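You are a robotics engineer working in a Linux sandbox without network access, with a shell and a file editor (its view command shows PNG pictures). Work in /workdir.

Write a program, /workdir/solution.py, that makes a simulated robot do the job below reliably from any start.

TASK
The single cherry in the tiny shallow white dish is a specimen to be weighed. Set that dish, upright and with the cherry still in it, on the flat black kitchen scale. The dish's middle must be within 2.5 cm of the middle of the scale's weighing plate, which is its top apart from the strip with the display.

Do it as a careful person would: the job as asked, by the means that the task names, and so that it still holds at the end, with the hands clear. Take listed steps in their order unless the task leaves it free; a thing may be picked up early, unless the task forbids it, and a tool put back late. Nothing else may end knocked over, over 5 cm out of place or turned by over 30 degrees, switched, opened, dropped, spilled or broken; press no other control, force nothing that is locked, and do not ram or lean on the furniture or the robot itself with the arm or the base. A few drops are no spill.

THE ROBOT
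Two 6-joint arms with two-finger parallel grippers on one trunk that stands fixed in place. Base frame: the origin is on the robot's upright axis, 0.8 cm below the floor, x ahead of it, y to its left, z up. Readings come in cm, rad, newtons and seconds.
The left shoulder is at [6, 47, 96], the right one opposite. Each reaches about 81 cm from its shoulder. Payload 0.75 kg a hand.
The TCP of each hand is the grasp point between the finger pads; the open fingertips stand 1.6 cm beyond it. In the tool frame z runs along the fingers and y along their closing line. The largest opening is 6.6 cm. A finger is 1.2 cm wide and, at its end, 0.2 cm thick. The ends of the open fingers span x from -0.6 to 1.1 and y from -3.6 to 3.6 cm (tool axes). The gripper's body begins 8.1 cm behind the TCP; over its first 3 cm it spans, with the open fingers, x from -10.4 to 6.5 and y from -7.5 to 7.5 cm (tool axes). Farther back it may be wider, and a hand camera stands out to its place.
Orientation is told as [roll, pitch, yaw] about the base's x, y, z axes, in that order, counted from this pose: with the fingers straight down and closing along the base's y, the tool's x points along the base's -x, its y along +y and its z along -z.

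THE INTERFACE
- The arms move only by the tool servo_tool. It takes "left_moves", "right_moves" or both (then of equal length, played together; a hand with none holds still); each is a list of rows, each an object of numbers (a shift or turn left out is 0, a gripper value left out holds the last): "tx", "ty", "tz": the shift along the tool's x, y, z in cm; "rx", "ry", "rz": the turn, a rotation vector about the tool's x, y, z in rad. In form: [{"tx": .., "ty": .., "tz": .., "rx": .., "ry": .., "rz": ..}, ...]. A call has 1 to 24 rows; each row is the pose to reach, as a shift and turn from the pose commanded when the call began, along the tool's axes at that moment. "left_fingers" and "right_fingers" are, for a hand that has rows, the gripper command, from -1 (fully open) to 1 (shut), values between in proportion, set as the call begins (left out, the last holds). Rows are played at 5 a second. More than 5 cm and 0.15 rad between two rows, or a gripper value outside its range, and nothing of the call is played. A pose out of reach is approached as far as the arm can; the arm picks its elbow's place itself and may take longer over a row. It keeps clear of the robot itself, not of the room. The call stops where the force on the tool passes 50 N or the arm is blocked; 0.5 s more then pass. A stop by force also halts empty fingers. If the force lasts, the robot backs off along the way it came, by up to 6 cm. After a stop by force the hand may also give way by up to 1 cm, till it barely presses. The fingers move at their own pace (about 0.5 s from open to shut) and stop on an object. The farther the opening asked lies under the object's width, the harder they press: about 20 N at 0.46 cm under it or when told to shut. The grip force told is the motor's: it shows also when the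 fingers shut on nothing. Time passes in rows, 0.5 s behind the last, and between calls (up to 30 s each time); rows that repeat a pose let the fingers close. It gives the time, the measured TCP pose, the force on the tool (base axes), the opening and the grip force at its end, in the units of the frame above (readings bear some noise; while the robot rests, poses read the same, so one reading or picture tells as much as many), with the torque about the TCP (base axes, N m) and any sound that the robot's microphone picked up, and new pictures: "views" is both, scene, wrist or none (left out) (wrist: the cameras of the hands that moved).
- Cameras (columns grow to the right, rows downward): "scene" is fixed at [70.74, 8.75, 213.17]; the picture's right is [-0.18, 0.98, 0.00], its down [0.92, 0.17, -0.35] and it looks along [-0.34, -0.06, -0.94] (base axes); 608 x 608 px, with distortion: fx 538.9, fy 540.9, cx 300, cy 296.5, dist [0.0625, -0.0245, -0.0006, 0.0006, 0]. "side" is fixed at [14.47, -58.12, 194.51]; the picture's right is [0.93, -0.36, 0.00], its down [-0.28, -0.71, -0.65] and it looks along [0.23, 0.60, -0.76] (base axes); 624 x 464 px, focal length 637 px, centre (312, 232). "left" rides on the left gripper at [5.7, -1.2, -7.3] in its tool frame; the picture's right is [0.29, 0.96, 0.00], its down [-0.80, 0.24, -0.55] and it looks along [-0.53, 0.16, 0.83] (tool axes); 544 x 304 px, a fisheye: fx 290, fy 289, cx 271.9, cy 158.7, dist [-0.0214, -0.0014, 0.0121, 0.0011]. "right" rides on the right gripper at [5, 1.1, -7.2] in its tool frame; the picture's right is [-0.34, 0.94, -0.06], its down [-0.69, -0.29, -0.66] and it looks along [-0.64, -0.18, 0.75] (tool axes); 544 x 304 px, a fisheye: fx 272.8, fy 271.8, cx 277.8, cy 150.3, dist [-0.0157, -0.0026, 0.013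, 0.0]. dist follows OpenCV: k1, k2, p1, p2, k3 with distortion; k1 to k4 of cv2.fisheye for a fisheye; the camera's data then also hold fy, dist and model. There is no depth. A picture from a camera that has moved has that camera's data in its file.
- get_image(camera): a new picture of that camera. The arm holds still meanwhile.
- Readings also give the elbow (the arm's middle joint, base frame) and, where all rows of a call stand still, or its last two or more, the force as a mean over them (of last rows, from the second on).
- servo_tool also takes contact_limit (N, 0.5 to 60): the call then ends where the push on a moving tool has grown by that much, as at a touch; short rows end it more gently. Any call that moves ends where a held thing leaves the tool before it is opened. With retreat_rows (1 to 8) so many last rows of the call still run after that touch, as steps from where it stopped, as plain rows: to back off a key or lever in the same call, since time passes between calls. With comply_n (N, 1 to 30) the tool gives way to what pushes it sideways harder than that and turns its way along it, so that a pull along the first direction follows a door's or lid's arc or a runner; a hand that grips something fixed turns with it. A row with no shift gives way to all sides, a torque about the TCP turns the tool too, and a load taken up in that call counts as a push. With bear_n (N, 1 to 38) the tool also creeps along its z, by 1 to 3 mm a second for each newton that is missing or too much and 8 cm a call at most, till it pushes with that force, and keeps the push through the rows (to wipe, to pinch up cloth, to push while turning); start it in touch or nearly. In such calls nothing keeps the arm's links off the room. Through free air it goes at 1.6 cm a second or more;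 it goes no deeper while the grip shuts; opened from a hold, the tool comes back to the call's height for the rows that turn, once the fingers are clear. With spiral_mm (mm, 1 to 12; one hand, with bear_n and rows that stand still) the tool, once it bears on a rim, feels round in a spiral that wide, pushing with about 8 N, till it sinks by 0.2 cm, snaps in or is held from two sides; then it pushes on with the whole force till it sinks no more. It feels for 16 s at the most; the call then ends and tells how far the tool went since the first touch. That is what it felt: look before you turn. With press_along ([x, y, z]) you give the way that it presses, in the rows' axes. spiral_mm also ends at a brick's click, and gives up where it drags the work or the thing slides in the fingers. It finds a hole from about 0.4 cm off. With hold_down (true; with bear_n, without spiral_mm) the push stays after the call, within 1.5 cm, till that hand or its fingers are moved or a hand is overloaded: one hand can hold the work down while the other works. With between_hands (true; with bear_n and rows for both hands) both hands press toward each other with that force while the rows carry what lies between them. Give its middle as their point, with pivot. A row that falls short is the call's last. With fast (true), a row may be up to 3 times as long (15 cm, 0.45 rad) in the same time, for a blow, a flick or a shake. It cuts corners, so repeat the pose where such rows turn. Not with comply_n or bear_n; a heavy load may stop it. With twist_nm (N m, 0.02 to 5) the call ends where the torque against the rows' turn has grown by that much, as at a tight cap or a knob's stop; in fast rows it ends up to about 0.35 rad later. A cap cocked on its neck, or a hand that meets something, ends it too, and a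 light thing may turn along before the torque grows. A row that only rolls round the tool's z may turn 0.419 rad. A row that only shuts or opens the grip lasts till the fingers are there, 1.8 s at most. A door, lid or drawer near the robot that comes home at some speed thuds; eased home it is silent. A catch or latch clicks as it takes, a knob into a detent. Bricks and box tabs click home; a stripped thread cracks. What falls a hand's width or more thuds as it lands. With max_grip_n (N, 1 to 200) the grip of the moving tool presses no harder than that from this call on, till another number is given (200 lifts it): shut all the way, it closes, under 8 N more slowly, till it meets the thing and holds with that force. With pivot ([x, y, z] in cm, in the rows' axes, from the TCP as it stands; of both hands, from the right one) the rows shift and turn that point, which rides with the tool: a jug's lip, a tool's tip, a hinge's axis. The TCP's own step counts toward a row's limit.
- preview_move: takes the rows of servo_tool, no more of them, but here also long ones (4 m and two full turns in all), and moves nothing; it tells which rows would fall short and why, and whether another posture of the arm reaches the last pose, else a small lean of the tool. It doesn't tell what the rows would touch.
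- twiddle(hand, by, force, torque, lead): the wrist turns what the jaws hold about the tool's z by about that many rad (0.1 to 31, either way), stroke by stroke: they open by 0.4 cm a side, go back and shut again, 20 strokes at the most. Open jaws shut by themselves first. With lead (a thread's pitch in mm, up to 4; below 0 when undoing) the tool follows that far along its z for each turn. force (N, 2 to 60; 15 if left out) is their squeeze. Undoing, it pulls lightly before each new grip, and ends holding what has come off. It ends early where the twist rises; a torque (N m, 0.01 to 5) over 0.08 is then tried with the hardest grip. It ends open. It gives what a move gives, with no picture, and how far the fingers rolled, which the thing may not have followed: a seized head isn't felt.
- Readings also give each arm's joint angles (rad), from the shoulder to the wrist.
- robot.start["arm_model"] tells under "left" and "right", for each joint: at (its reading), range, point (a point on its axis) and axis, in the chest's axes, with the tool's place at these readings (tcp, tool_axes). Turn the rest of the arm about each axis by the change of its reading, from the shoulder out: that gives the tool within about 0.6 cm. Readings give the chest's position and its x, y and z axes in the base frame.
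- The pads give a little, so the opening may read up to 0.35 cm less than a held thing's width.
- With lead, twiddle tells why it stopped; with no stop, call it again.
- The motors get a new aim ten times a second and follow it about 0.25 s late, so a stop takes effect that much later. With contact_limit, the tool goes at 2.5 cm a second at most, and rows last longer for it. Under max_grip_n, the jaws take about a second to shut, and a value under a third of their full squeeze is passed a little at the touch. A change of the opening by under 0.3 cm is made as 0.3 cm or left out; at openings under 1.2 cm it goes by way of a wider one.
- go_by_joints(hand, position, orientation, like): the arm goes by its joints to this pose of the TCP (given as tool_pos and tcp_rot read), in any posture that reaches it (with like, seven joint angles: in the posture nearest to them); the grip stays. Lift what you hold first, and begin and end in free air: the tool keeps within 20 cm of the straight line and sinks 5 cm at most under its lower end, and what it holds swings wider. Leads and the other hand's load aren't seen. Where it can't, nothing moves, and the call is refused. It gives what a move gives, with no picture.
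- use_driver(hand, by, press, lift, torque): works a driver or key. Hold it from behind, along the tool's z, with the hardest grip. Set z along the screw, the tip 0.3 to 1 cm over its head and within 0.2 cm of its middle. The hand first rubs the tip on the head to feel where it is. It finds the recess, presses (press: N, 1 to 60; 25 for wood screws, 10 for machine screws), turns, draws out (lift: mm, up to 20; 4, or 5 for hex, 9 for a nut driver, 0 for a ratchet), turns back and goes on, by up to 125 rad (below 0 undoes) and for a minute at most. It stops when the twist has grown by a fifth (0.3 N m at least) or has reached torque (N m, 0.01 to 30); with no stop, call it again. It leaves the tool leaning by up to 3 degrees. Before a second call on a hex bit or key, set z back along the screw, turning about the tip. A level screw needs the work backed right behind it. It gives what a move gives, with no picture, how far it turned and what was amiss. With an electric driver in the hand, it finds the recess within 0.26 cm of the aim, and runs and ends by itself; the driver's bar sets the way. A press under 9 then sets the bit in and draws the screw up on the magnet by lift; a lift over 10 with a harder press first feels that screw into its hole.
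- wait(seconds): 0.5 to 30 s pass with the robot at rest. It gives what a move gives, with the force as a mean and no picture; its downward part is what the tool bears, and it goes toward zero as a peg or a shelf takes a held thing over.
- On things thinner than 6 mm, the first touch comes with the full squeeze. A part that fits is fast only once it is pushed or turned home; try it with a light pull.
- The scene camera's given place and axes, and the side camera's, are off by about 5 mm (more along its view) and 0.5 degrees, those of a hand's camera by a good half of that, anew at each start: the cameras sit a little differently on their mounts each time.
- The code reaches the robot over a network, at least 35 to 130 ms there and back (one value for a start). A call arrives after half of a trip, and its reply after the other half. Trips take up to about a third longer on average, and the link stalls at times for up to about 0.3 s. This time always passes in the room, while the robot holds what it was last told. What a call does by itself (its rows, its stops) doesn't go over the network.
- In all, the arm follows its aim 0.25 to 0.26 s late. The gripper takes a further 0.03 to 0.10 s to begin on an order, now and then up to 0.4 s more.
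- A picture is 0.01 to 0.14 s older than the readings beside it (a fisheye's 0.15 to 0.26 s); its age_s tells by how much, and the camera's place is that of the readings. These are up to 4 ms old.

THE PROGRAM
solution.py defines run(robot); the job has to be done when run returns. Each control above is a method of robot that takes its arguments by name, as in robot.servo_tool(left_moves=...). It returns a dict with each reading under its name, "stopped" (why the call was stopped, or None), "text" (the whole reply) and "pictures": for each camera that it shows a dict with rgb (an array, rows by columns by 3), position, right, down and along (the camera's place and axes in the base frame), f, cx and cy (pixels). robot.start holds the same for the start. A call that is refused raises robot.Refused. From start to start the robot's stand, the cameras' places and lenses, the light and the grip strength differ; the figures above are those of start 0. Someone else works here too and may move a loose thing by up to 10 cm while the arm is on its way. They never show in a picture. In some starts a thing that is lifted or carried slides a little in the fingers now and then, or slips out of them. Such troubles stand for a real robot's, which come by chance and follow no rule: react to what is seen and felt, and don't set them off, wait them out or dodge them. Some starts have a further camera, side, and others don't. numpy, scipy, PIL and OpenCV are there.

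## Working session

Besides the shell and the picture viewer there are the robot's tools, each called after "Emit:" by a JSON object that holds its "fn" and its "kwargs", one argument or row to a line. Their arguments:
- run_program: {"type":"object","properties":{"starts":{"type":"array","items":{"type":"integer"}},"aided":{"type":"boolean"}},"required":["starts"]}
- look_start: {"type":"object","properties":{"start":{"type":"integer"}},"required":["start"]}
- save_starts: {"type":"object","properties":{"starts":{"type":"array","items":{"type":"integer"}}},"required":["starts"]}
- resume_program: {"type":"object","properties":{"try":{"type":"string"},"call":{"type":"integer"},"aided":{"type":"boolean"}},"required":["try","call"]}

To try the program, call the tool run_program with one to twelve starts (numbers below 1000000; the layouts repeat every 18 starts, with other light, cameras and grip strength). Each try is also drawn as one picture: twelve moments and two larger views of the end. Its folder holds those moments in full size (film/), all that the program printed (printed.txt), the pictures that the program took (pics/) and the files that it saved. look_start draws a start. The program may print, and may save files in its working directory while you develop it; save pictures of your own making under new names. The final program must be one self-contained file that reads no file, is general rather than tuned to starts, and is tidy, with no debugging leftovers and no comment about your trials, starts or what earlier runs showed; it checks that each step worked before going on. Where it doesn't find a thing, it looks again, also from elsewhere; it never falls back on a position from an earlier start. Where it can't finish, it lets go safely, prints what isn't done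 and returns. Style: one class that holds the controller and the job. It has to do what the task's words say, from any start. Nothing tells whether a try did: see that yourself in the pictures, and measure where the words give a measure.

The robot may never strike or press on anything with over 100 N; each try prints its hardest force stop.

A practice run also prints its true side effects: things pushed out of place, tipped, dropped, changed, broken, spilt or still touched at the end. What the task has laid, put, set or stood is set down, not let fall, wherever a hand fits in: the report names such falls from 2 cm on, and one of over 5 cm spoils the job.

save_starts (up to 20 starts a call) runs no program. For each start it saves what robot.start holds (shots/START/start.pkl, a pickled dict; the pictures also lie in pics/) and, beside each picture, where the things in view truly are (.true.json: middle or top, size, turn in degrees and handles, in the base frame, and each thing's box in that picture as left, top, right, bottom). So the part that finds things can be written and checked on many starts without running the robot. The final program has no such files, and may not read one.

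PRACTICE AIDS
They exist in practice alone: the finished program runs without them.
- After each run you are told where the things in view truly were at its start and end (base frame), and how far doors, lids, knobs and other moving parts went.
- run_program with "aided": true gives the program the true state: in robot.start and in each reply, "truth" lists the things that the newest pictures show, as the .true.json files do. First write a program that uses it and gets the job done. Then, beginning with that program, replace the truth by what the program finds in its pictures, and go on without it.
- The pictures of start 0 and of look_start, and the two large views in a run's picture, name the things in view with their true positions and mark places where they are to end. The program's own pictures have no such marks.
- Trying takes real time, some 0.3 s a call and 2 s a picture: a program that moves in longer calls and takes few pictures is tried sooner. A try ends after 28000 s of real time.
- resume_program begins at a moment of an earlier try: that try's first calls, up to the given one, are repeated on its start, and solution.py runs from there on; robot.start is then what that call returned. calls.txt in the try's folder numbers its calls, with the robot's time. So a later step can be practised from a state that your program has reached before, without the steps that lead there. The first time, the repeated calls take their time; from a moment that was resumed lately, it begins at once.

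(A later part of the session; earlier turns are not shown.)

View /workdir/pics/ov0.png

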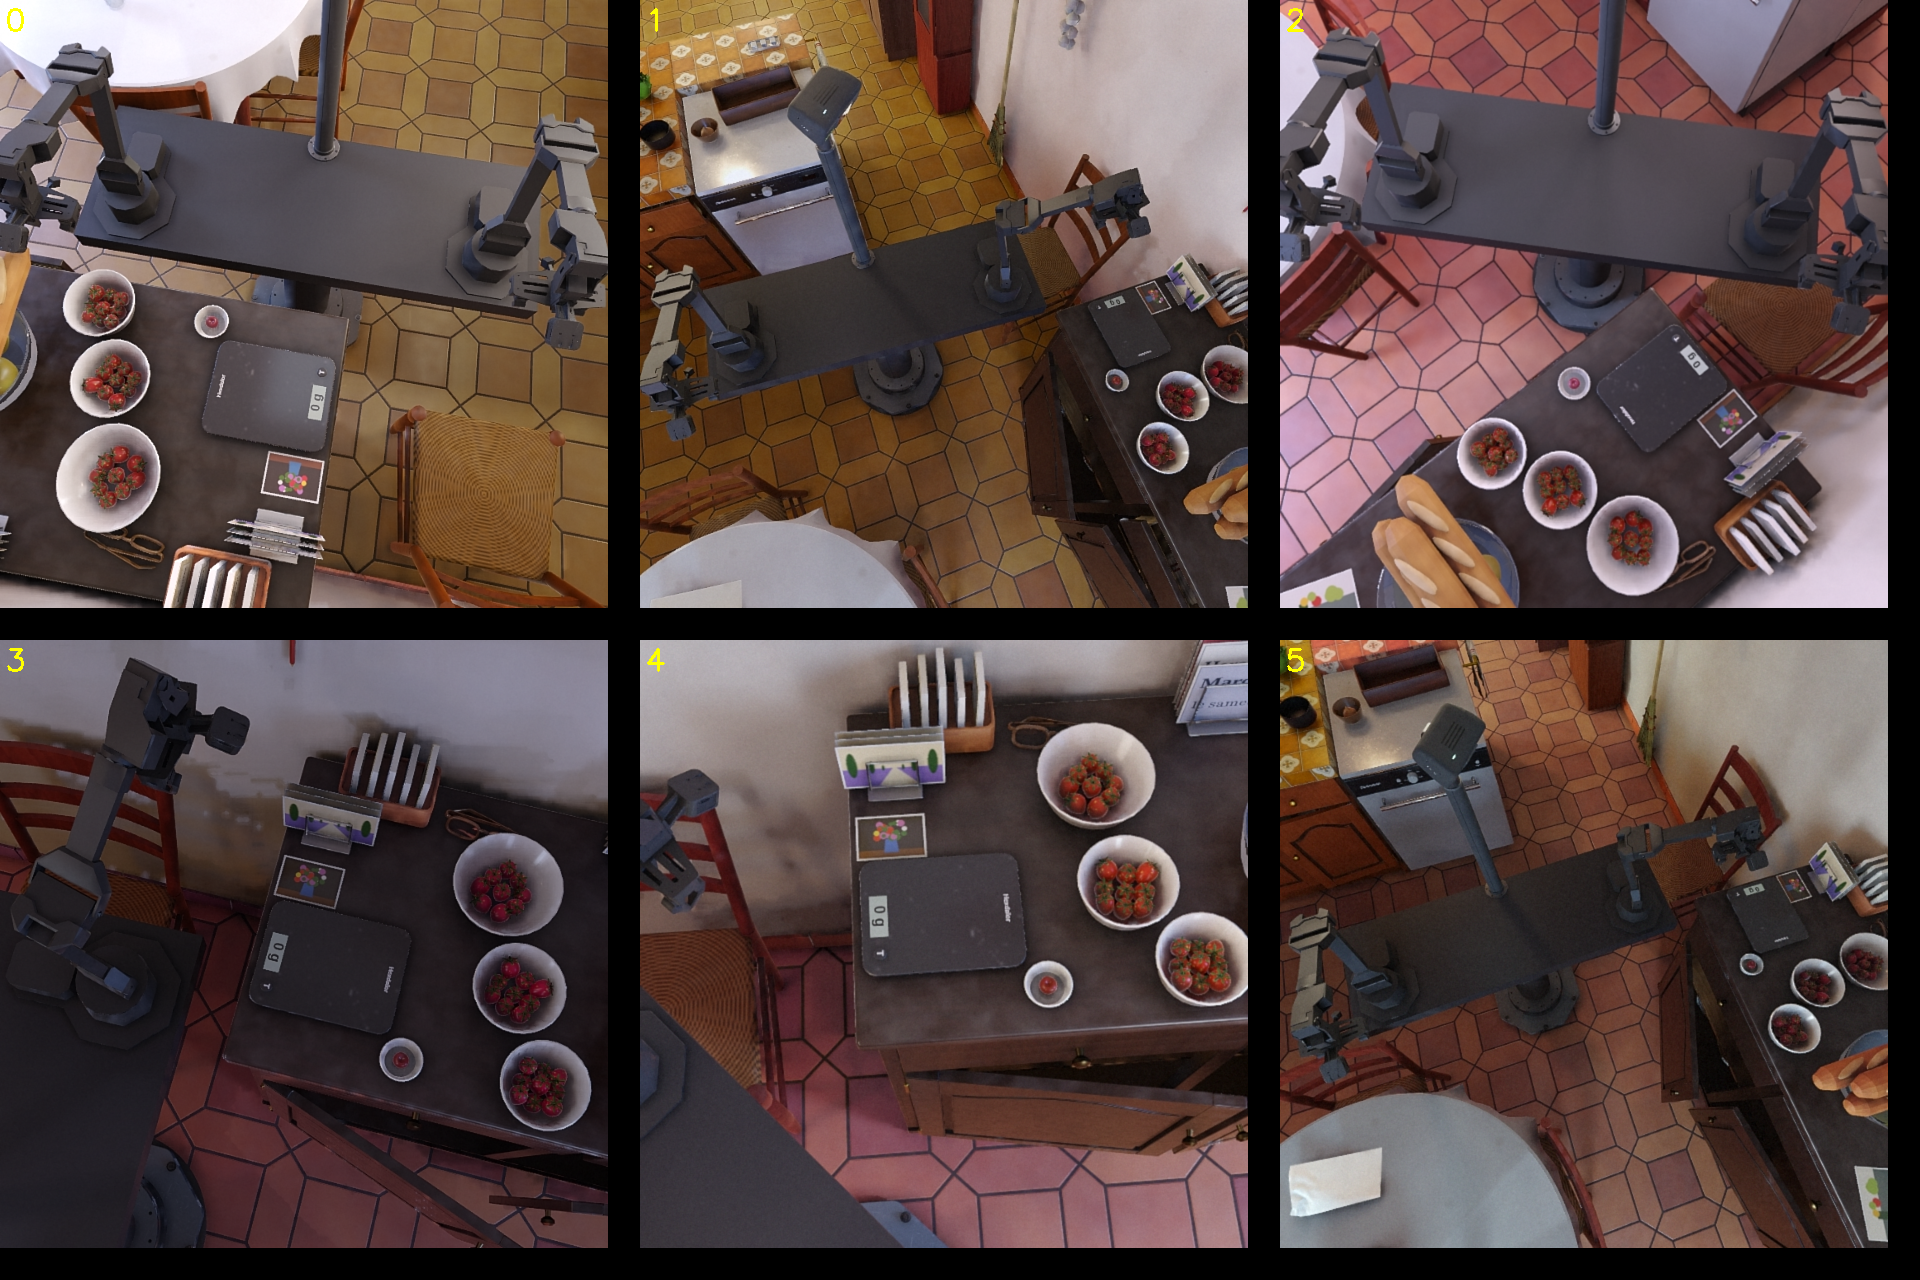

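View /workdir/pics/ov1.png

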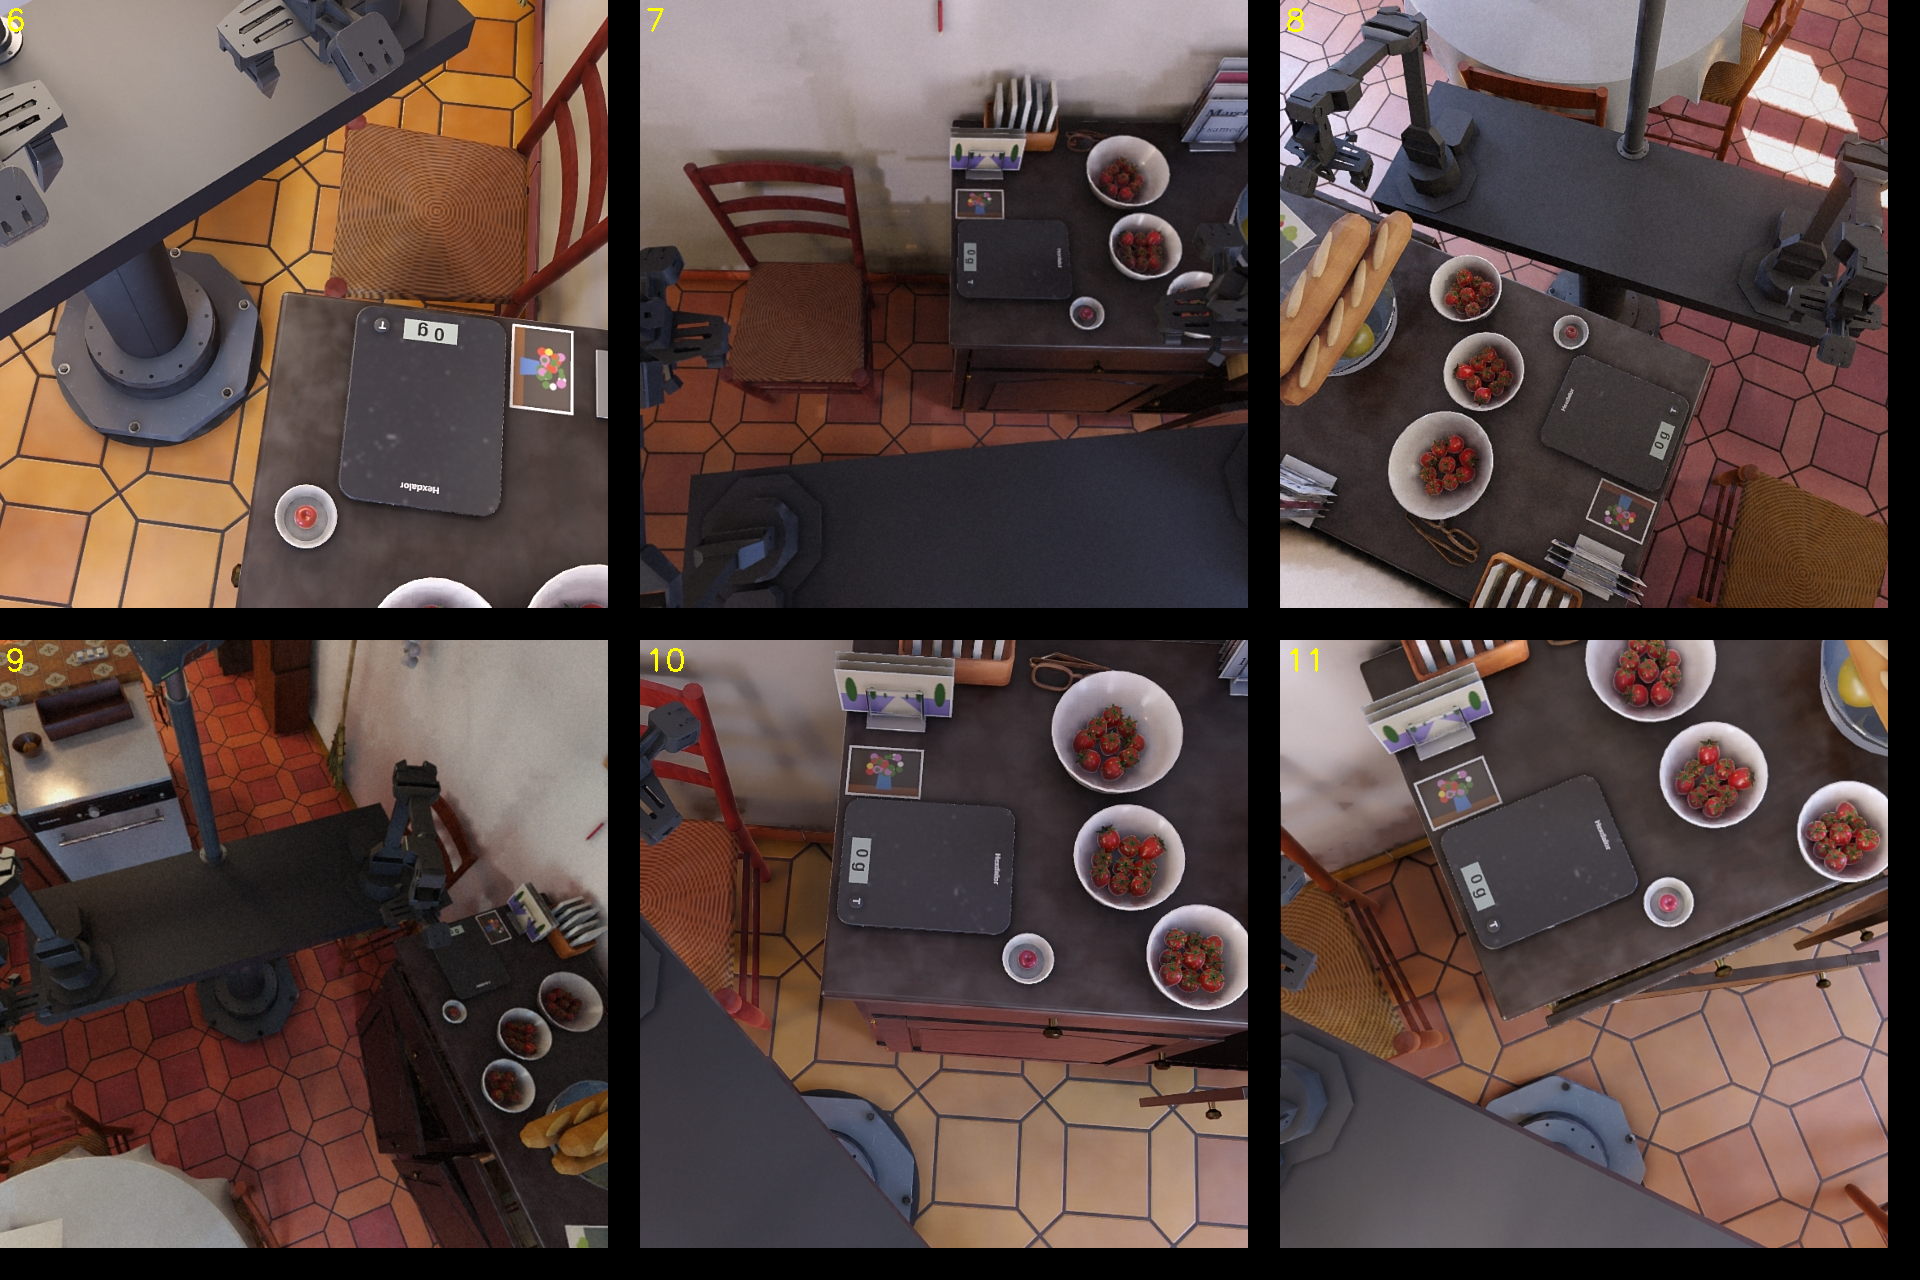

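View /workdir/pics/ov2.png

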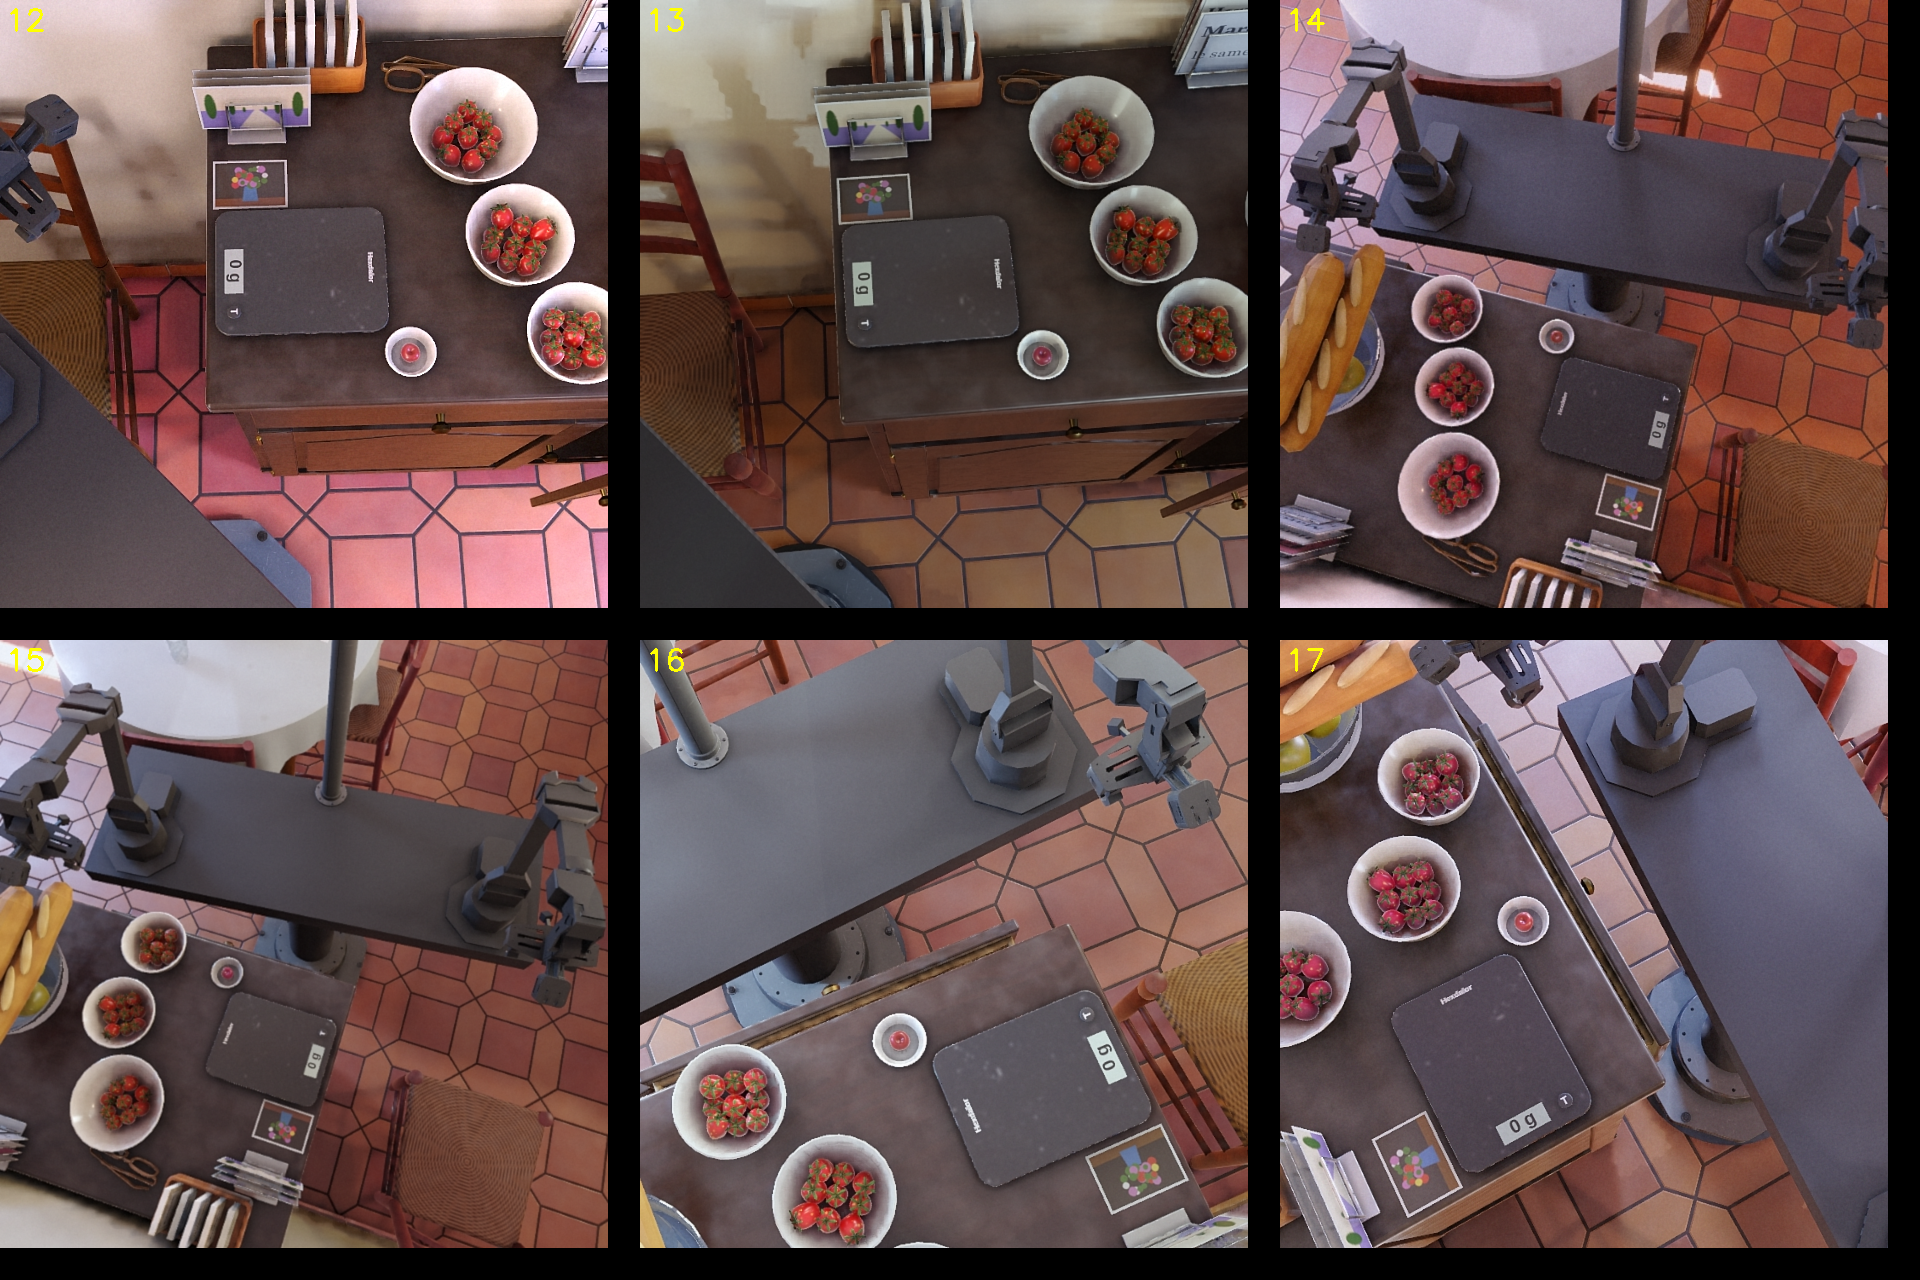

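Emit:
{"fn": "save_starts", "kwargs": {
  "starts": [18,19,20,21,22,23,24,25,26,27,28,29,30,31,32,33,34,35]
}}

```text
shots/18: start.pkl, pics/000_scene.true.json, pics/000_right.true.json, pics/000_left.true.json, pics/000_side.true.json
shots/19: start.pkl, pics/000_scene.true.json, pics/000_right.true.json, pics/000_left.true.json, pics/000_side.true.json
shots/20: start.pkl, pics/000_scene.true.json, pics/000_right.true.json, pics/000_left.true.json, pics/000_side.true.json
shots/21: start.pkl, pics/000_scene.true.json, pics/000_right.true.json, pics/000_left.true.json, pics/000_side.true.json
shots/22: start.pkl, pics/000_scene.true.json, pics/000_right.true.json, pics/000_left.true.json, pics/000_side.true.json
shots/23: start.pkl, pics/000_scene.true.json, pics/000_right.true.json, pics/000_left.true.json, pics/000_side.true.json
shots/24: start.pkl, pics/000_scene.true.json, pics/000_right.true.json, pics/000_left.true.json, pics/000_side.true.json
shots/25: start.pkl, pics/000_scene.true.json, pics/000_right.true.json, pics/000_left.true.json, pics/000_side.true.json
shots/26: start.pkl, pics/000_scene.true.json, pics/000_right.true.json, pics/000_left.true.json, pics/000_side.true.json
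shots/27: start.pkl, pics/000_scene.true.json, pics/000_right.true.json, pics/000_left.true.json, pics/000_side.true.json
shots/28: start.pkl, pics/000_scene.true.json, pics/000_right.true.json, pics/000_left.true.json, pics/000_side.true.json
shots/29: start.pkl, pics/000_scene.true.json, pics/000_right.true.json, pics/000_left.true.json, pics/000_side.true.json
shots/30: start.pkl, pics/000_scene.true.json, pics/000_right.true.json, pics/000_left.true.json, pics/000_side.true.json
shots/31: start.pkl, pics/000_scene.true.json, pics/000_right.true.json, pics/000_left.true.json, pics/000_side.true.json
shots/32: start.pkl, pics/000_scene.true.json, pics/000_right.true.json, pics/000_left.true.json, pics/000_side.true.json
shots/33: start.pkl, pics/000_scene.true.json, pics/000_right.true.json, pics/000_left.true.json, pics/000_side.true.json
shots/34: start.pkl, pics/000_scene.true.json, pics/000_right.true.json, pics/000_left.true.json, pics/000_side.true.json
shots/35: start.pkl, pics/000_scene.true.json, pics/000_right.true.json, pics/000_left.true.json, pics/000_side.true.json
```

Emit:
{"fn": "save_starts", "kwargs": {
  "starts": [36,37,38,39,40,41,42,43,44,45,46,47,48,49,50,51,52,53]
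}}

```text
shots/36: start.pkl, pics/000_scene.true.json, pics/000_right.true.json, pics/000_left.true.json, pics/000_side.true.json
shots/37: start.pkl, pics/000_scene.true.json, pics/000_right.true.json, pics/000_left.true.json, pics/000_side.true.json
shots/38: start.pkl, pics/000_scene.true.json, pics/000_right.true.json, pics/000_left.true.json, pics/000_side.true.json
shots/39: start.pkl, pics/000_scene.true.json, pics/000_right.true.json, pics/000_left.true.json, pics/000_side.true.json
shots/40: start.pkl, pics/000_scene.true.json, pics/000_right.true.json, pics/000_left.true.json, pics/000_side.true.json
shots/41: start.pkl, pics/000_scene.true.json, pics/000_right.true.json, pics/000_left.true.json, pics/000_side.true.json
shots/42: start.pkl, pics/000_scene.true.json, pics/000_right.true.json, pics/000_left.true.json, pics/000_side.true.json
shots/43: start.pkl, pics/000_scene.true.json, pics/000_right.true.json, pics/000_left.true.json, pics/000_side.true.json
shots/44: start.pkl, pics/000_scene.true.json, pics/000_right.true.json, pics/000_left.true.json, pics/000_side.true.json
shots/45: start.pkl, pics/000_scene.true.json, pics/000_right.true.json, pics/000_left.true.json, pics/000_side.true.json
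shots/46: start.pkl, pics/000_scene.true.json, pics/000_right.true.json, pics/000_left.true.json, pics/000_side.true.json
shots/47: start.pkl, pics/000_scene.true.json, pics/000_right.true.json, pics/000_left.true.json, pics/000_side.true.json
shots/48: start.pkl, pics/000_scene.true.json, pics/000_right.true.json, pics/000_left.true.json, pics/000_side.true.json
shots/49: start.pkl, pics/000_scene.true.json, pics/000_right.true.json, pics/000_left.true.json, pics/000_side.true.json
shots/50: start.pkl, pics/000_scene.true.json, pics/000_right.true.json, pics/000_left.true.json, pics/000_side.true.json
shots/51: start.pkl, pics/000_scene.true.json, pics/000_right.true.json, pics/000_left.true.json, pics/000_side.true.json
shots/52: start.pkl, pics/000_scene.true.json, pics/000_right.true.json, pics/000_left.true.json, pics/000_side.true.json
shots/53: start.pkl, pics/000_scene.true.json, pics/000_right.true.json, pics/000_left.true.json, pics/000_side.true.json
```

```bash
cd /workdir; cat > data.py <<'E'
import pickle,json,glob,os,numpy as np
def starts(): return sorted(int(x) for x in os.listdir('/workdir/shots'))
def load(s):
    d=pickle.load(open(f'/workdir/shots/{s}/start.pkl','rb'))
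    th={}
    for f in glob.glob(f'/workdir/shots/{s}/pics/*.true.json'):
        for t in json.load(open(f))['things']:
            th[t['name']]=t
    return d,th
E
cat > ov2.py <<'E'
from data import *
import cv2
from PIL import Image
crops=[]
for s in sorted(starts(),key=lambda s:(s%18,s)):
    d,th=load(s)
    D=th['salt dish'];P=th['kitchen scale pan']
    a=np.radians(P['yaw']); rel=np.array(D['centre'])-P['top']; rel=[rel[0]*np.cos(a)+rel[1]*np.sin(a),-rel[0]*np.sin(a)+rel[1]*np.cos(a)]
    r=lambda p,y: round(float(np.hypot(p[0]-6,p[1]-y)))
    print(s,'side' in d['pictures'],D['centre'],D['size'],P['top'],P['size'],P['yaw'],np.round(rel,1),'L',r(D['centre'],47),r(P['top'],47),'R',r(D['centre'],-47),r(P['top'],-47),np.round(d['left_tool_pos']),np.round(d['left_tcp_rot'],1),np.round(d['right_tool_pos']))
    if s<18:
      for cam in ('scene','side'):
        t=[t for t in json.load(open(f'shots/{s}/pics/000_{cam}.true.json'))['things'] if t['name']=='salt dish']
        if not t: continue
        b=t[0]['box']; c=((b[0]+b[2])/2,(b[1]+b[3])/2); w=int((b[2]-b[0])*1.4)
        crops.append(cv2.resize(cv2.getRectSubPix(d['pictures'][cam]['rgb'],(w,w),c),(170,170),interpolation=cv2.INTER_CUBIC))
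crops+=[crops[0]*0]*(-len(crops)%9)
Image.fromarray(np.vstack([np.hstack(crops[i:i+9]) for i in range(0,len(crops),9)])).save('pics/dish.png')
E
python3 ov2.py
```

```text
0 True [41.9, -13.9, 108.2] [6.8, 6.6, 2.4] [53.9, -1.5, 108.9] [15.5, 14.9] -180.0 [12.  12.4] L 71 68 R 49 66 [ 30.  47. 116.] [0. 0. 0.] [ 30. -47. 116.]
18 True [41.9, -13.9, 108.2] [6.8, 6.6, 2.4] [53.9, -1.5, 108.9] [15.5, 14.9] -180.0 [12.  12.4] L 71 68 R 49 66 [ 30.  47. 116.] [0. 0. 0.] [ 30. -47. 116.]
36 True [41.9, -13.9, 108.2] [6.8, 6.6, 2.4] [53.9, -1.5, 108.9] [15.5, 14.9] -180.0 [12.  12.4] L 71 68 R 49 66 [ 30.  47. 116.] [0. 0. 0.] [ 30. -47. 116.]
1 True [53.3, 63.2, 103.1] [6.6, 6.4, 2.3] [40.6, 74.2, 103.8] [15.0, 14.4] -87.0 [11.6 12.1] L 50 44 R 120 126 [ 14.  72. 123.] [-0.  0.  0.] [ 30. -47. 116.]
19 True [53.3, 63.2, 103.1] [6.6, 6.4, 2.3] [40.6, 74.2, 103.8] [15.0, 14.4] -87.0 [11.6 12.1] L 50 44 R 120 126 [ 24.  34. 123.] [0. 0. 0.] [ 30. -47. 116.]
37 True [53.3, 63.2, 103.1] [6.6, 6.4, 2.3] [40.6, 74.2, 103.8] [15.0, 14.4] -87.0 [11.6 12.1] L 50 44 R 120 126 [ 28.  31. 123.] [0. 0. 0.] [ 30. -47. 116.]
2 True [53.3, 2.5, 103.5] [6.6, 6.4, 2.4] [52.8, 19.3, 104.1] [15.1, 14.4] -134.0 [11.7 12. ] L 65 54 R 68 81 [ 30.  47. 116.] [-0.  0. -0.] [ 30. -47. 116.]
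20 True [53.3, 2.5, 103.5] [6.6, 6.4, 2.4] [52.8, 19.3, 104.1] [15.1, 14.4] -134.0 [11.7 12. ] L 65 54 R 68 81 [ 30.  47. 116.] [-0.  0. -0.] [ 30. -47. 116.]
38 True [53.3, 2.5, 103.5] [6.6, 6.4, 2.4] [52.8, 19.3, 104.1] [15.1, 14.4] -134.0 [11.7 12. ] L 65 54 R 68 81 [ 30.  47. 116.] [-0.  0. -0.] [ 30. -47. 116.]
3 True [55.7, 42.7, 103.7] [6.6, 6.4, 2.3] [44.0, 54.6, 104.4] [15.0, 14.4] -91.0 [11.7 11.9] L 50 39 R 103 108 [ 15.  73. 123.] [-0.  0.  0.] [ 30. -47. 116.]
21 True [55.7, 42.7, 103.7] [6.6, 6.4, 2.3] [44.0, 54.6, 104.4] [15.0, 14.4] -91.0 [11.7 11.9] L 50 39 R 103 108 [ 28.  36. 123.] [ 0.  0. -0.] [ 30. -47. 116.]
39 True [55.7, 42.7, 103.7] [6.6, 6.4, 2.3] [44.0, 54.6, 104.4] [15.0, 14.4] -91.0 [11.7 11.9] L 50 39 R 103 108 [ 24.  34. 123.] [0. 0. 0.] [ 30. -47. 116.]
4 True [55.9, 4.5, 104.2] [6.6, 6.4, 2.3] [55.2, 21.1, 104.9] [15.0, 14.4] -133.0 [11.7 11.8] L 66 56 R 72 84 [ 30.  47. 116.] [0. 0. 0.] [ 30. -47. 116.]
22 True [55.9, 4.5, 104.2] [6.6, 6.4, 2.3] [55.2, 21.1, 104.9] [15.0, 14.4] -133.0 [11.7 11.8] L 66 56 R 72 84 [ 30.  47. 116.] [ 0.  0. -0.] [ 30. -47. 116.]
40 True [55.9, 4.5, 104.2] [6.6, 6.4, 2.3] [55.2, 21.1, 104.9] [15.0, 14.4] -133.0 [11.7 11.8] L 66 56 R 72 84 [ 30.  47. 116.] [ 0.  0. -0.] [ 30. -47. 116.]
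5 True [46.4, 66.0, 107.0] [6.7, 6.6, 2.4] [34.8, 78.5, 107.7] [15.3, 14.7] -93.0 [11.9 12.2] L 45 43 R 120 129 [ 14.  72. 115.] [-0.  0. -0.] [ 30. -47. 116.]
23 True [46.4, 66.0, 107.0] [6.7, 6.6, 2.4] [34.8, 78.5, 107.7] [15.3, 14.7] -93.0 [11.9 12.2] L 45 43 R 120 129 [ 14.  72. 115.] [-0.  0. -0.] [ 30. -47. 116.]
41 True [46.4, 66.0, 107.0] [6.7, 6.6, 2.4] [34.8, 78.5, 107.7] [15.3, 14.7] -93.0 [11.9 12.2] L 45 43 R 120 129 [ 14.  72. 115.] [-0.  0. -0.] [ 30. -47. 116.]
6 True [62.7, -4.6, 96.9] [6.2, 6.0, 2.2] [62.2, 11.0, 97.6] [14.1, 13.5] -134.0 [10.9 11.2] L 77 67 R 71 81 [ 31.  18. 116.] [ 0.  0. -0.] [ 27. -12. 116.]
24 True [62.7, -4.6, 96.9] [6.2, 6.0, 2.2] [62.2, 11.0, 97.6] [14.1, 13.5] -134.0 [10.9 11.2] L 77 67 R 71 81 [ 26.  12. 116.] [ 0.  0. -0.] [ 27. -64. 115.]
42 True [62.7, -4.6, 96.9] [6.2, 6.0, 2.2] [62.2, 11.0, 97.6] [14.1, 13.5] -134.0 [10.9 11.2] L 77 67 R 71 81 [ 27.  12. 116.] [ 0.  0. -0.] [ 30. -47. 116.]
7 True [37.9, -13.5, 95.7] [6.1, 6.0, 2.2] [49.9, -3.6, 96.3] [13.9, 13.4] 174.0 [10.9 11.1] L 68 67 R 46 62 [ 30.  47. 116.] [0. 0. 0.] [ 28. -22. 115.]
25 True [37.9, -13.5, 95.7] [6.1, 6.0, 2.2] [49.9, -3.6, 96.3] [13.9, 13.4] 174.0 [10.9 11.1] L 68 67 R 46 62 [ 28.   9. 115.] [0. 0. 0.] [ 31. -17. 115.]
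43 True [37.9, -13.5, 95.7] [6.1, 6.0, 2.2] [49.9, -3.6, 96.3] [13.9, 13.4] 174.0 [10.9 11.1] L 68 67 R 46 62 [ 30.  47. 116.] [0. 0. 0.] [ 29. -20. 115.]
8 True [43.2, 4.5, 108.1] [6.9, 6.7, 2.4] [56.4, 15.9, 108.8] [15.6, 15.0] 175.0 [12.2 12.5] L 56 59 R 64 81 [ 30.  47. 116.] [0. 0. 0.] [ 30. -47. 116.]
26 True [43.2, 4.5, 108.1] [6.9, 6.7, 2.4] [56.4, 15.9, 108.8] [15.6, 15.0] 175.0 [12.2 12.5] L 56 59 R 64 81 [ 30.  47. 116.] [0. 0. 0.] [ 30. -47. 116.]
44 True [43.2, 4.5, 108.1] [6.9, 6.7, 2.4] [56.4, 15.9, 108.8] [15.6, 15.0] 175.0 [12.2 12.5] L 56 59 R 64 81 [ 30.  47. 116.] [0. 0. 0.] [ 30. -47. 116.]
9 True [52.8, 45.7, 94.1] [5.9, 5.8, 2.1] [41.8, 56.1, 94.7] [13.5, 13.0] -89.0 [10.6 10.8] L 47 37 R 104 109 [ 33.  36. 113.] [0. 0. 0.] [ 30. -47. 116.]
27 True [52.8, 45.7, 94.1] [5.9, 5.8, 2.1] [41.8, 56.1, 94.7] [13.5, 13.0] -89.0 [10.6 10.8] L 47 37 R 104 109 [ 29.  30. 113.] [0. 0. 0.] [ 30. -47. 116.]
45 True [52.8, 45.7, 94.1] [5.9, 5.8, 2.1] [41.8, 56.1, 94.7] [13.5, 13.0] -89.0 [10.6 10.8] L 47 37 R 104 109 [ 27.  43. 113.] [0. 0. 0.] [ 30. -47. 116.]
10 True [54.3, 0.6, 107.8] [6.8, 6.7, 2.4] [54.6, 17.9, 108.5] [15.6, 14.9] -136.0 [12.2 12.2] L 67 57 R 68 81 [ 30.  47. 116.] [0. 0. 0.] [ 30. -47. 116.]
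28 True [54.3, 0.6, 107.8] [6.8, 6.7, 2.4] [54.6, 17.9, 108.5] [15.6, 14.9] -136.0 [12.2 12.2] L 67 57 R 68 81 [ 30.  47. 116.] [0. 0. 0.] [ 30. -47. 116.]
46 True [54.3, 0.6, 107.8] [6.8, 6.7, 2.4] [54.6, 17.9, 108.5] [15.6, 14.9] -136.0 [12.2 12.2] L 67 57 R 68 81 [ 30.  47. 116.] [0. 0. 0.] [ 30. -47. 116.]
11 True [58.9, 4.5, 108.5] [6.8, 6.7, 2.4] [57.8, 21.8, 109.2] [15.6, 14.9] -132.0 [12.1 12.4] L 68 58 R 74 86 [ 30.  47. 116.] [0. 0. 0.] [ 30. -47. 116.]
29 True [58.9, 4.5, 108.5] [6.8, 6.7, 2.4] [57.8, 21.8, 109.2] [15.6, 14.9] -132.0 [12.1 12.4] L 68 58 R 74 86 [ 30.  47. 116.] [0. 0. 0.] [ 30. -47. 116.]
47 True [58.9, 4.5, 108.5] [6.8, 6.7, 2.4] [57.8, 21.8, 109.2] [15.6, 14.9] -132.0 [12.1 12.4] L 68 58 R 74 86 [ 30.  47. 116.] [0. 0. 0.] [ 30. -47. 116.]
12 True [52.0, 0.5, 105.8] [6.7, 6.5, 2.4] [51.8, 17.5, 106.5] [15.2, 14.6] -135.0 [11.9 12.2] L 65 54 R 66 79 [ 30.  47. 116.] [0. 0. 0.] [ 30. -47. 116.]
30 True [52.0, 0.5, 105.8] [6.7, 6.5, 2.4] [51.8, 17.5, 106.5] [15.2, 14.6] -135.0 [11.9 12.2] L 65 54 R 66 79 [ 30.  47. 116.] [0. 0. 0.] [ 30. -47. 116.]
48 True [52.0, 0.5, 105.8] [6.7, 6.5, 2.4] [51.8, 17.5, 106.5] [15.2, 14.6] -135.0 [11.9 12.2] L 65 54 R 66 79 [ 30.  47. 116.] [0. 0. 0.] [ 30. -47. 116.]
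13 True [62.3, -7.0, 108.2] [6.9, 6.7, 2.5] [61.5, 10.5, 108.9] [15.7, 15.1] -133.0 [12.3 12.5] L 78 66 R 69 80 [ 30.  47. 116.] [-0.  0. -0.] [ 30. -47. 116.]
31 True [62.3, -7.0, 108.2] [6.9, 6.7, 2.5] [61.5, 10.5, 108.9] [15.7, 15.1] -133.0 [12.3 12.5] L 78 66 R 69 80 [ 30.  47. 116.] [-0.  0. -0.] [ 30. -47. 116.]
49 True [62.3, -7.0, 108.2] [6.9, 6.7, 2.5] [61.5, 10.5, 108.9] [15.7, 15.1] -133.0 [12.3 12.5] L 78 66 R 69 80 [ 30.  47. 116.] [-0.  0. -0.] [ 30. -47. 116.]
14 True [43.6, -3.3, 107.9] [6.8, 6.7, 2.4] [56.7, 8.1, 108.6] [15.6, 15.0] 176.0 [12.3 12.3] L 63 64 R 58 75 [ 30.  47. 116.] [0. 0. 0.] [ 30. -47. 116.]
32 True [43.6, -3.3, 107.9] [6.8, 6.7, 2.4] [56.7, 8.1, 108.6] [15.6, 15.0] 176.0 [12.3 12.3] L 63 64 R 58 75 [ 30.  47. 116.] [0. 0. 0.] [ 30. -47. 116.]
50 True [43.6, -3.3, 107.9] [6.8, 6.7, 2.4] [56.7, 8.1, 108.6] [15.6, 15.0] 176.0 [12.3 12.3] L 63 64 R 58 75 [ 30.  47. 116.] [0. 0. 0.] [ 30. -47. 116.]
15 True [42.8, -10.4, 104.9] [6.6, 6.4, 2.4] [55.5, 0.4, 105.5] [15.1, 14.4] 175.0 [11.7 11.9] L 68 68 R 52 69 [ 30.  47. 116.] [0. 0. 0.] [ 30. -47. 116.]
33 True [42.8, -10.4, 104.9] [6.6, 6.4, 2.4] [55.5, 0.4, 105.5] [15.1, 14.4] 175.0 [11.7 11.9] L 68 68 R 52 69 [ 30.  47. 116.] [0. 0. 0.] [ 30. -47. 116.]
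51 True [42.8, -10.4, 104.9] [6.6, 6.4, 2.4] [55.5, 0.4, 105.5] [15.1, 14.4] 175.0 [11.7 11.9] L 68 68 R 52 69 [ 30.  47. 116.] [0. 0. 0.] [ 30. -47. 116.]
16 True [44.8, 5.3, 108.3] [6.9, 6.7, 2.5] [58.2, 16.8, 109.0] [15.8, 15.1] 175.0 [12.3 12.6] L 57 60 R 65 82 [ 30.  47. 116.] [-0.  0.  0.] [ 30. -47. 116.]
34 True [44.8, 5.3, 108.3] [6.9, 6.7, 2.5] [58.2, 16.8, 109.0] [15.8, 15.1] 175.0 [12.3 12.6] L 57 60 R 65 82 [ 30.  47. 116.] [-0.  0.  0.] [ 30. -47. 116.]
52 True [44.8, 5.3, 108.3] [6.9, 6.7, 2.5] [58.2, 16.8, 109.0] [15.8, 15.1] 175.0 [12.3 12.6] L 57 60 R 65 82 [ 30.  47. 116.] [ 0.  0. -0.] [ 30. -47. 116.]
17 True [41.4, -17.0, 108.3] [6.9, 6.7, 2.5] [52.9, -3.8, 109.0] [15.7, 15.1] -176.0 [12.4 12.4] L 73 69 R 46 64 [ 30.  47. 116.] [-0.  0.  0.] [ 30. -47. 116.]
35 True [41.4, -17.0, 108.3] [6.9, 6.7, 2.5] [52.9, -3.8, 109.0] [15.7, 15.1] -176.0 [12.4 12.4] L 73 69 R 46 64 [ 30.  47. 116.] [-0.  0.  0.] [ 30. -47. 116.]
53 True [41.4, -17.0, 108.3] [6.9, 6.7, 2.5] [52.9, -3.8, 109.0] [15.7, 15.1] -176.0 [12.4 12.4] L 73 69 R 46 64 [ 30.  47. 116.] [-0.  0.  0.] [ 30. -47. 116.]
```

View /workdir/pics/dish.png

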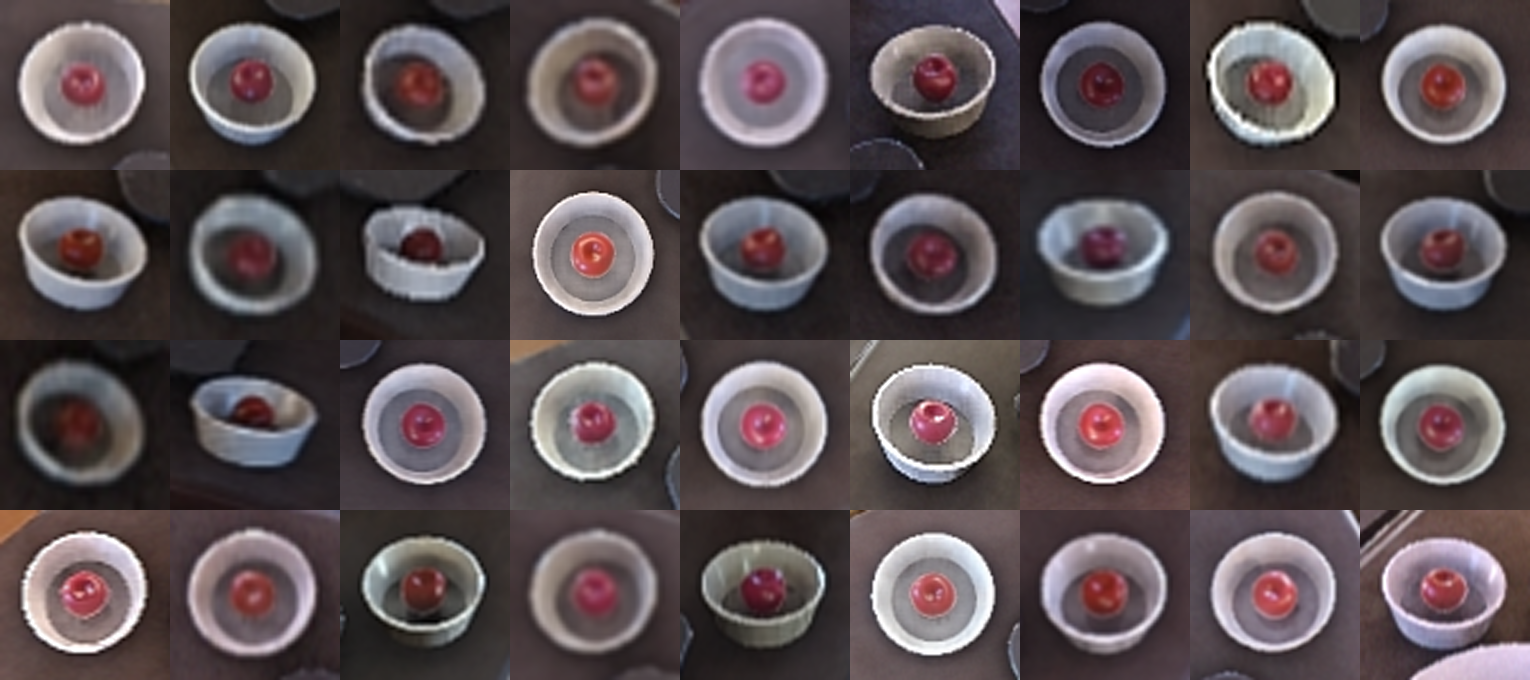

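```bash
cd /workdir; cat > solution.py <<'E'
import numpy as np, pickle
from scipy.spatial.transform import Rotation as Rot
R0=np.diag([-1.,1,-1]); UP=np.array([0,0,1.])
def unit(v): return v/np.linalg.norm(v)
def rz(a): return Rot.from_rotvec([0,0,a]).as_matrix()
class J:
    def __init__(s,robot):
        s.r=robot; s.now=robot.start; s.log=[('start',robot.start)]
    def pose(s,h):
        return np.array(s.now[h+'_tool_pos']), Rot.from_euler('xyz',s.now[h+'_tcp_rot']).as_matrix()@R0
    def truth(s,n):
        for t in s.now.get('truth',[]) if isinstance(s.now.get('truth',[]),list) else s.now['truth']['things']:
            if t['name']==n: return t
    def move(s,h,p,R,tag,opening=None,step=4.,views='none',**kw):
        p0,Ra=s.pose(h); rv=Rot.from_matrix(Ra.T@R).as_rotvec(); d=Ra.T@(p-p0)
        n=int(max(np.linalg.norm(d)/step,np.linalg.norm(rv)/0.13))+1
        rows=[dict(zip(('tx','ty','tz','rx','ry','rz'),map(float,np.r_[d,rv]*min(i,n)/n))) for i in range(1,min(n+3,25))]
        a={h+'_moves':rows,'views':views,**kw}
        if opening is not None: a[h+'_fingers']=1-2*opening/6.6
        s.now=s.r.servo_tool(**a); s.log.append((tag,s.now))
        p1,R1=s.pose(h); D=s.truth('salt dish')
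        print(tag,'t',s.now['clock'],'pos',p1,'err',(p1-p).round(2),np.degrees(Rot.from_matrix(R1@R.T).as_rotvec()).round(1),'F',s.now[h+'_force'],'open',s.now[h+'_opening'],s.now[h+'_grasp_force'],s.now['stopped'],D and (D['centre'],D['tilt']))
    def run(s):
        print(type(s.now['truth']))
        D=s.truth('salt dish'); P=np.array(s.truth('kitchen scale pan')['top']); c=np.array(D['centre']); c[2]=D['foot_top_z'][0]
        sh={'left':np.array([6,47,96.]),'right':np.array([6,-47,96.])}
        h=min(sh,key=lambda k:max(np.linalg.norm(c-sh[k]),np.linalg.norm(P-sh[k]))); S=sh[h]
        az=lambda p: np.arctan2(p[1]-S[1],p[0]-S[0])
        th=np.radians(45); fl=np.radians(15); side=-1 if h=='left' else 1
        d=np.array([np.sin(th),0,-np.cos(th)]); eu=-np.tan(fl)/np.tan(th); u=np.array([eu,side*np.sqrt(1-eu*eu),0]); n=np.cos(fl)*u-np.sin(fl)*UP
        y=n*side; Rl=np.c_[np.cross(y,d),y,d]; r=np.mean(D['size'][:2])/2; H=D['size'][2]
        off=u*(r-0.15-0.8*np.tan(fl))+UP*(H-0.8)-d*0.9
        R=rz(az(c))@Rl; g=c+rz(az(c))@off
        p,Ra=s.pose(h); e=rz(az(p))[:,0]
        s.move(h,p-4*e+4*UP,Ra,'up',views='wrist')
        p,Ra=s.pose(h)
        for o in (4,2.4,0): s.move(h,p,Ra,'open%s'%o,opening=o,views='wrist')
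        print(s.now['text'])
        q=S+rz(az(c))[:,0]*30; q[2]=c[2]+15
        s.move(h,q,rz(az(c))@R0,'swing',opening=6.6)
        s.move(h,g-R[:,2]*10+6*UP,R,'look1',views='both')
        s.move(h,g-R[:,2]*3+4*UP,R,'look2',views='wrist')
        s.move(h,g-R[:,2]*1+2.5*UP,R,'look3',views='wrist')
        s.move(h,g-R[:,2]*1+2.5*UP,R,'look4',opening=2.4,views='wrist')
        s.move(h,g,R,'down',step=1,views='wrist')
        s.move(h,g,R,'down2',step=1,views='both')
        s.move(h,*s.pose(h),'shut',opening=0,views='both')
        g,R=s.pose(h)
        s.move(h,g+3.5*UP-2*rz(az(c))[:,0],R,'lift',step=1,views='both')
        T=rz(az(P)-az(c)); g2=P+T@(g-c); R2=T@R
        s.move(h,g2+1.6*UP,R2,'carry',step=1.5,views='both')
        for z in (1.0,0.6,0.2,-0.2): s.move(h,g2+z*UP,R2,'lower%s'%z,step=1,views='wrist')
        s.move(h,*s.pose(h),'open',opening=2,views='wrist')
        s.move(h,g2-R2[:,2]*3+4*UP,R2,'away',step=1,views='both')
        s.move(h,g2-R2[:,2]*15+4*UP,R2,'away2',views='both')
def run(robot):
    j=J(robot)
    try: j.run()
    finally: pickle.dump(j.log,open('log.pkl','wb'))
E
```

```text
(no output)
```

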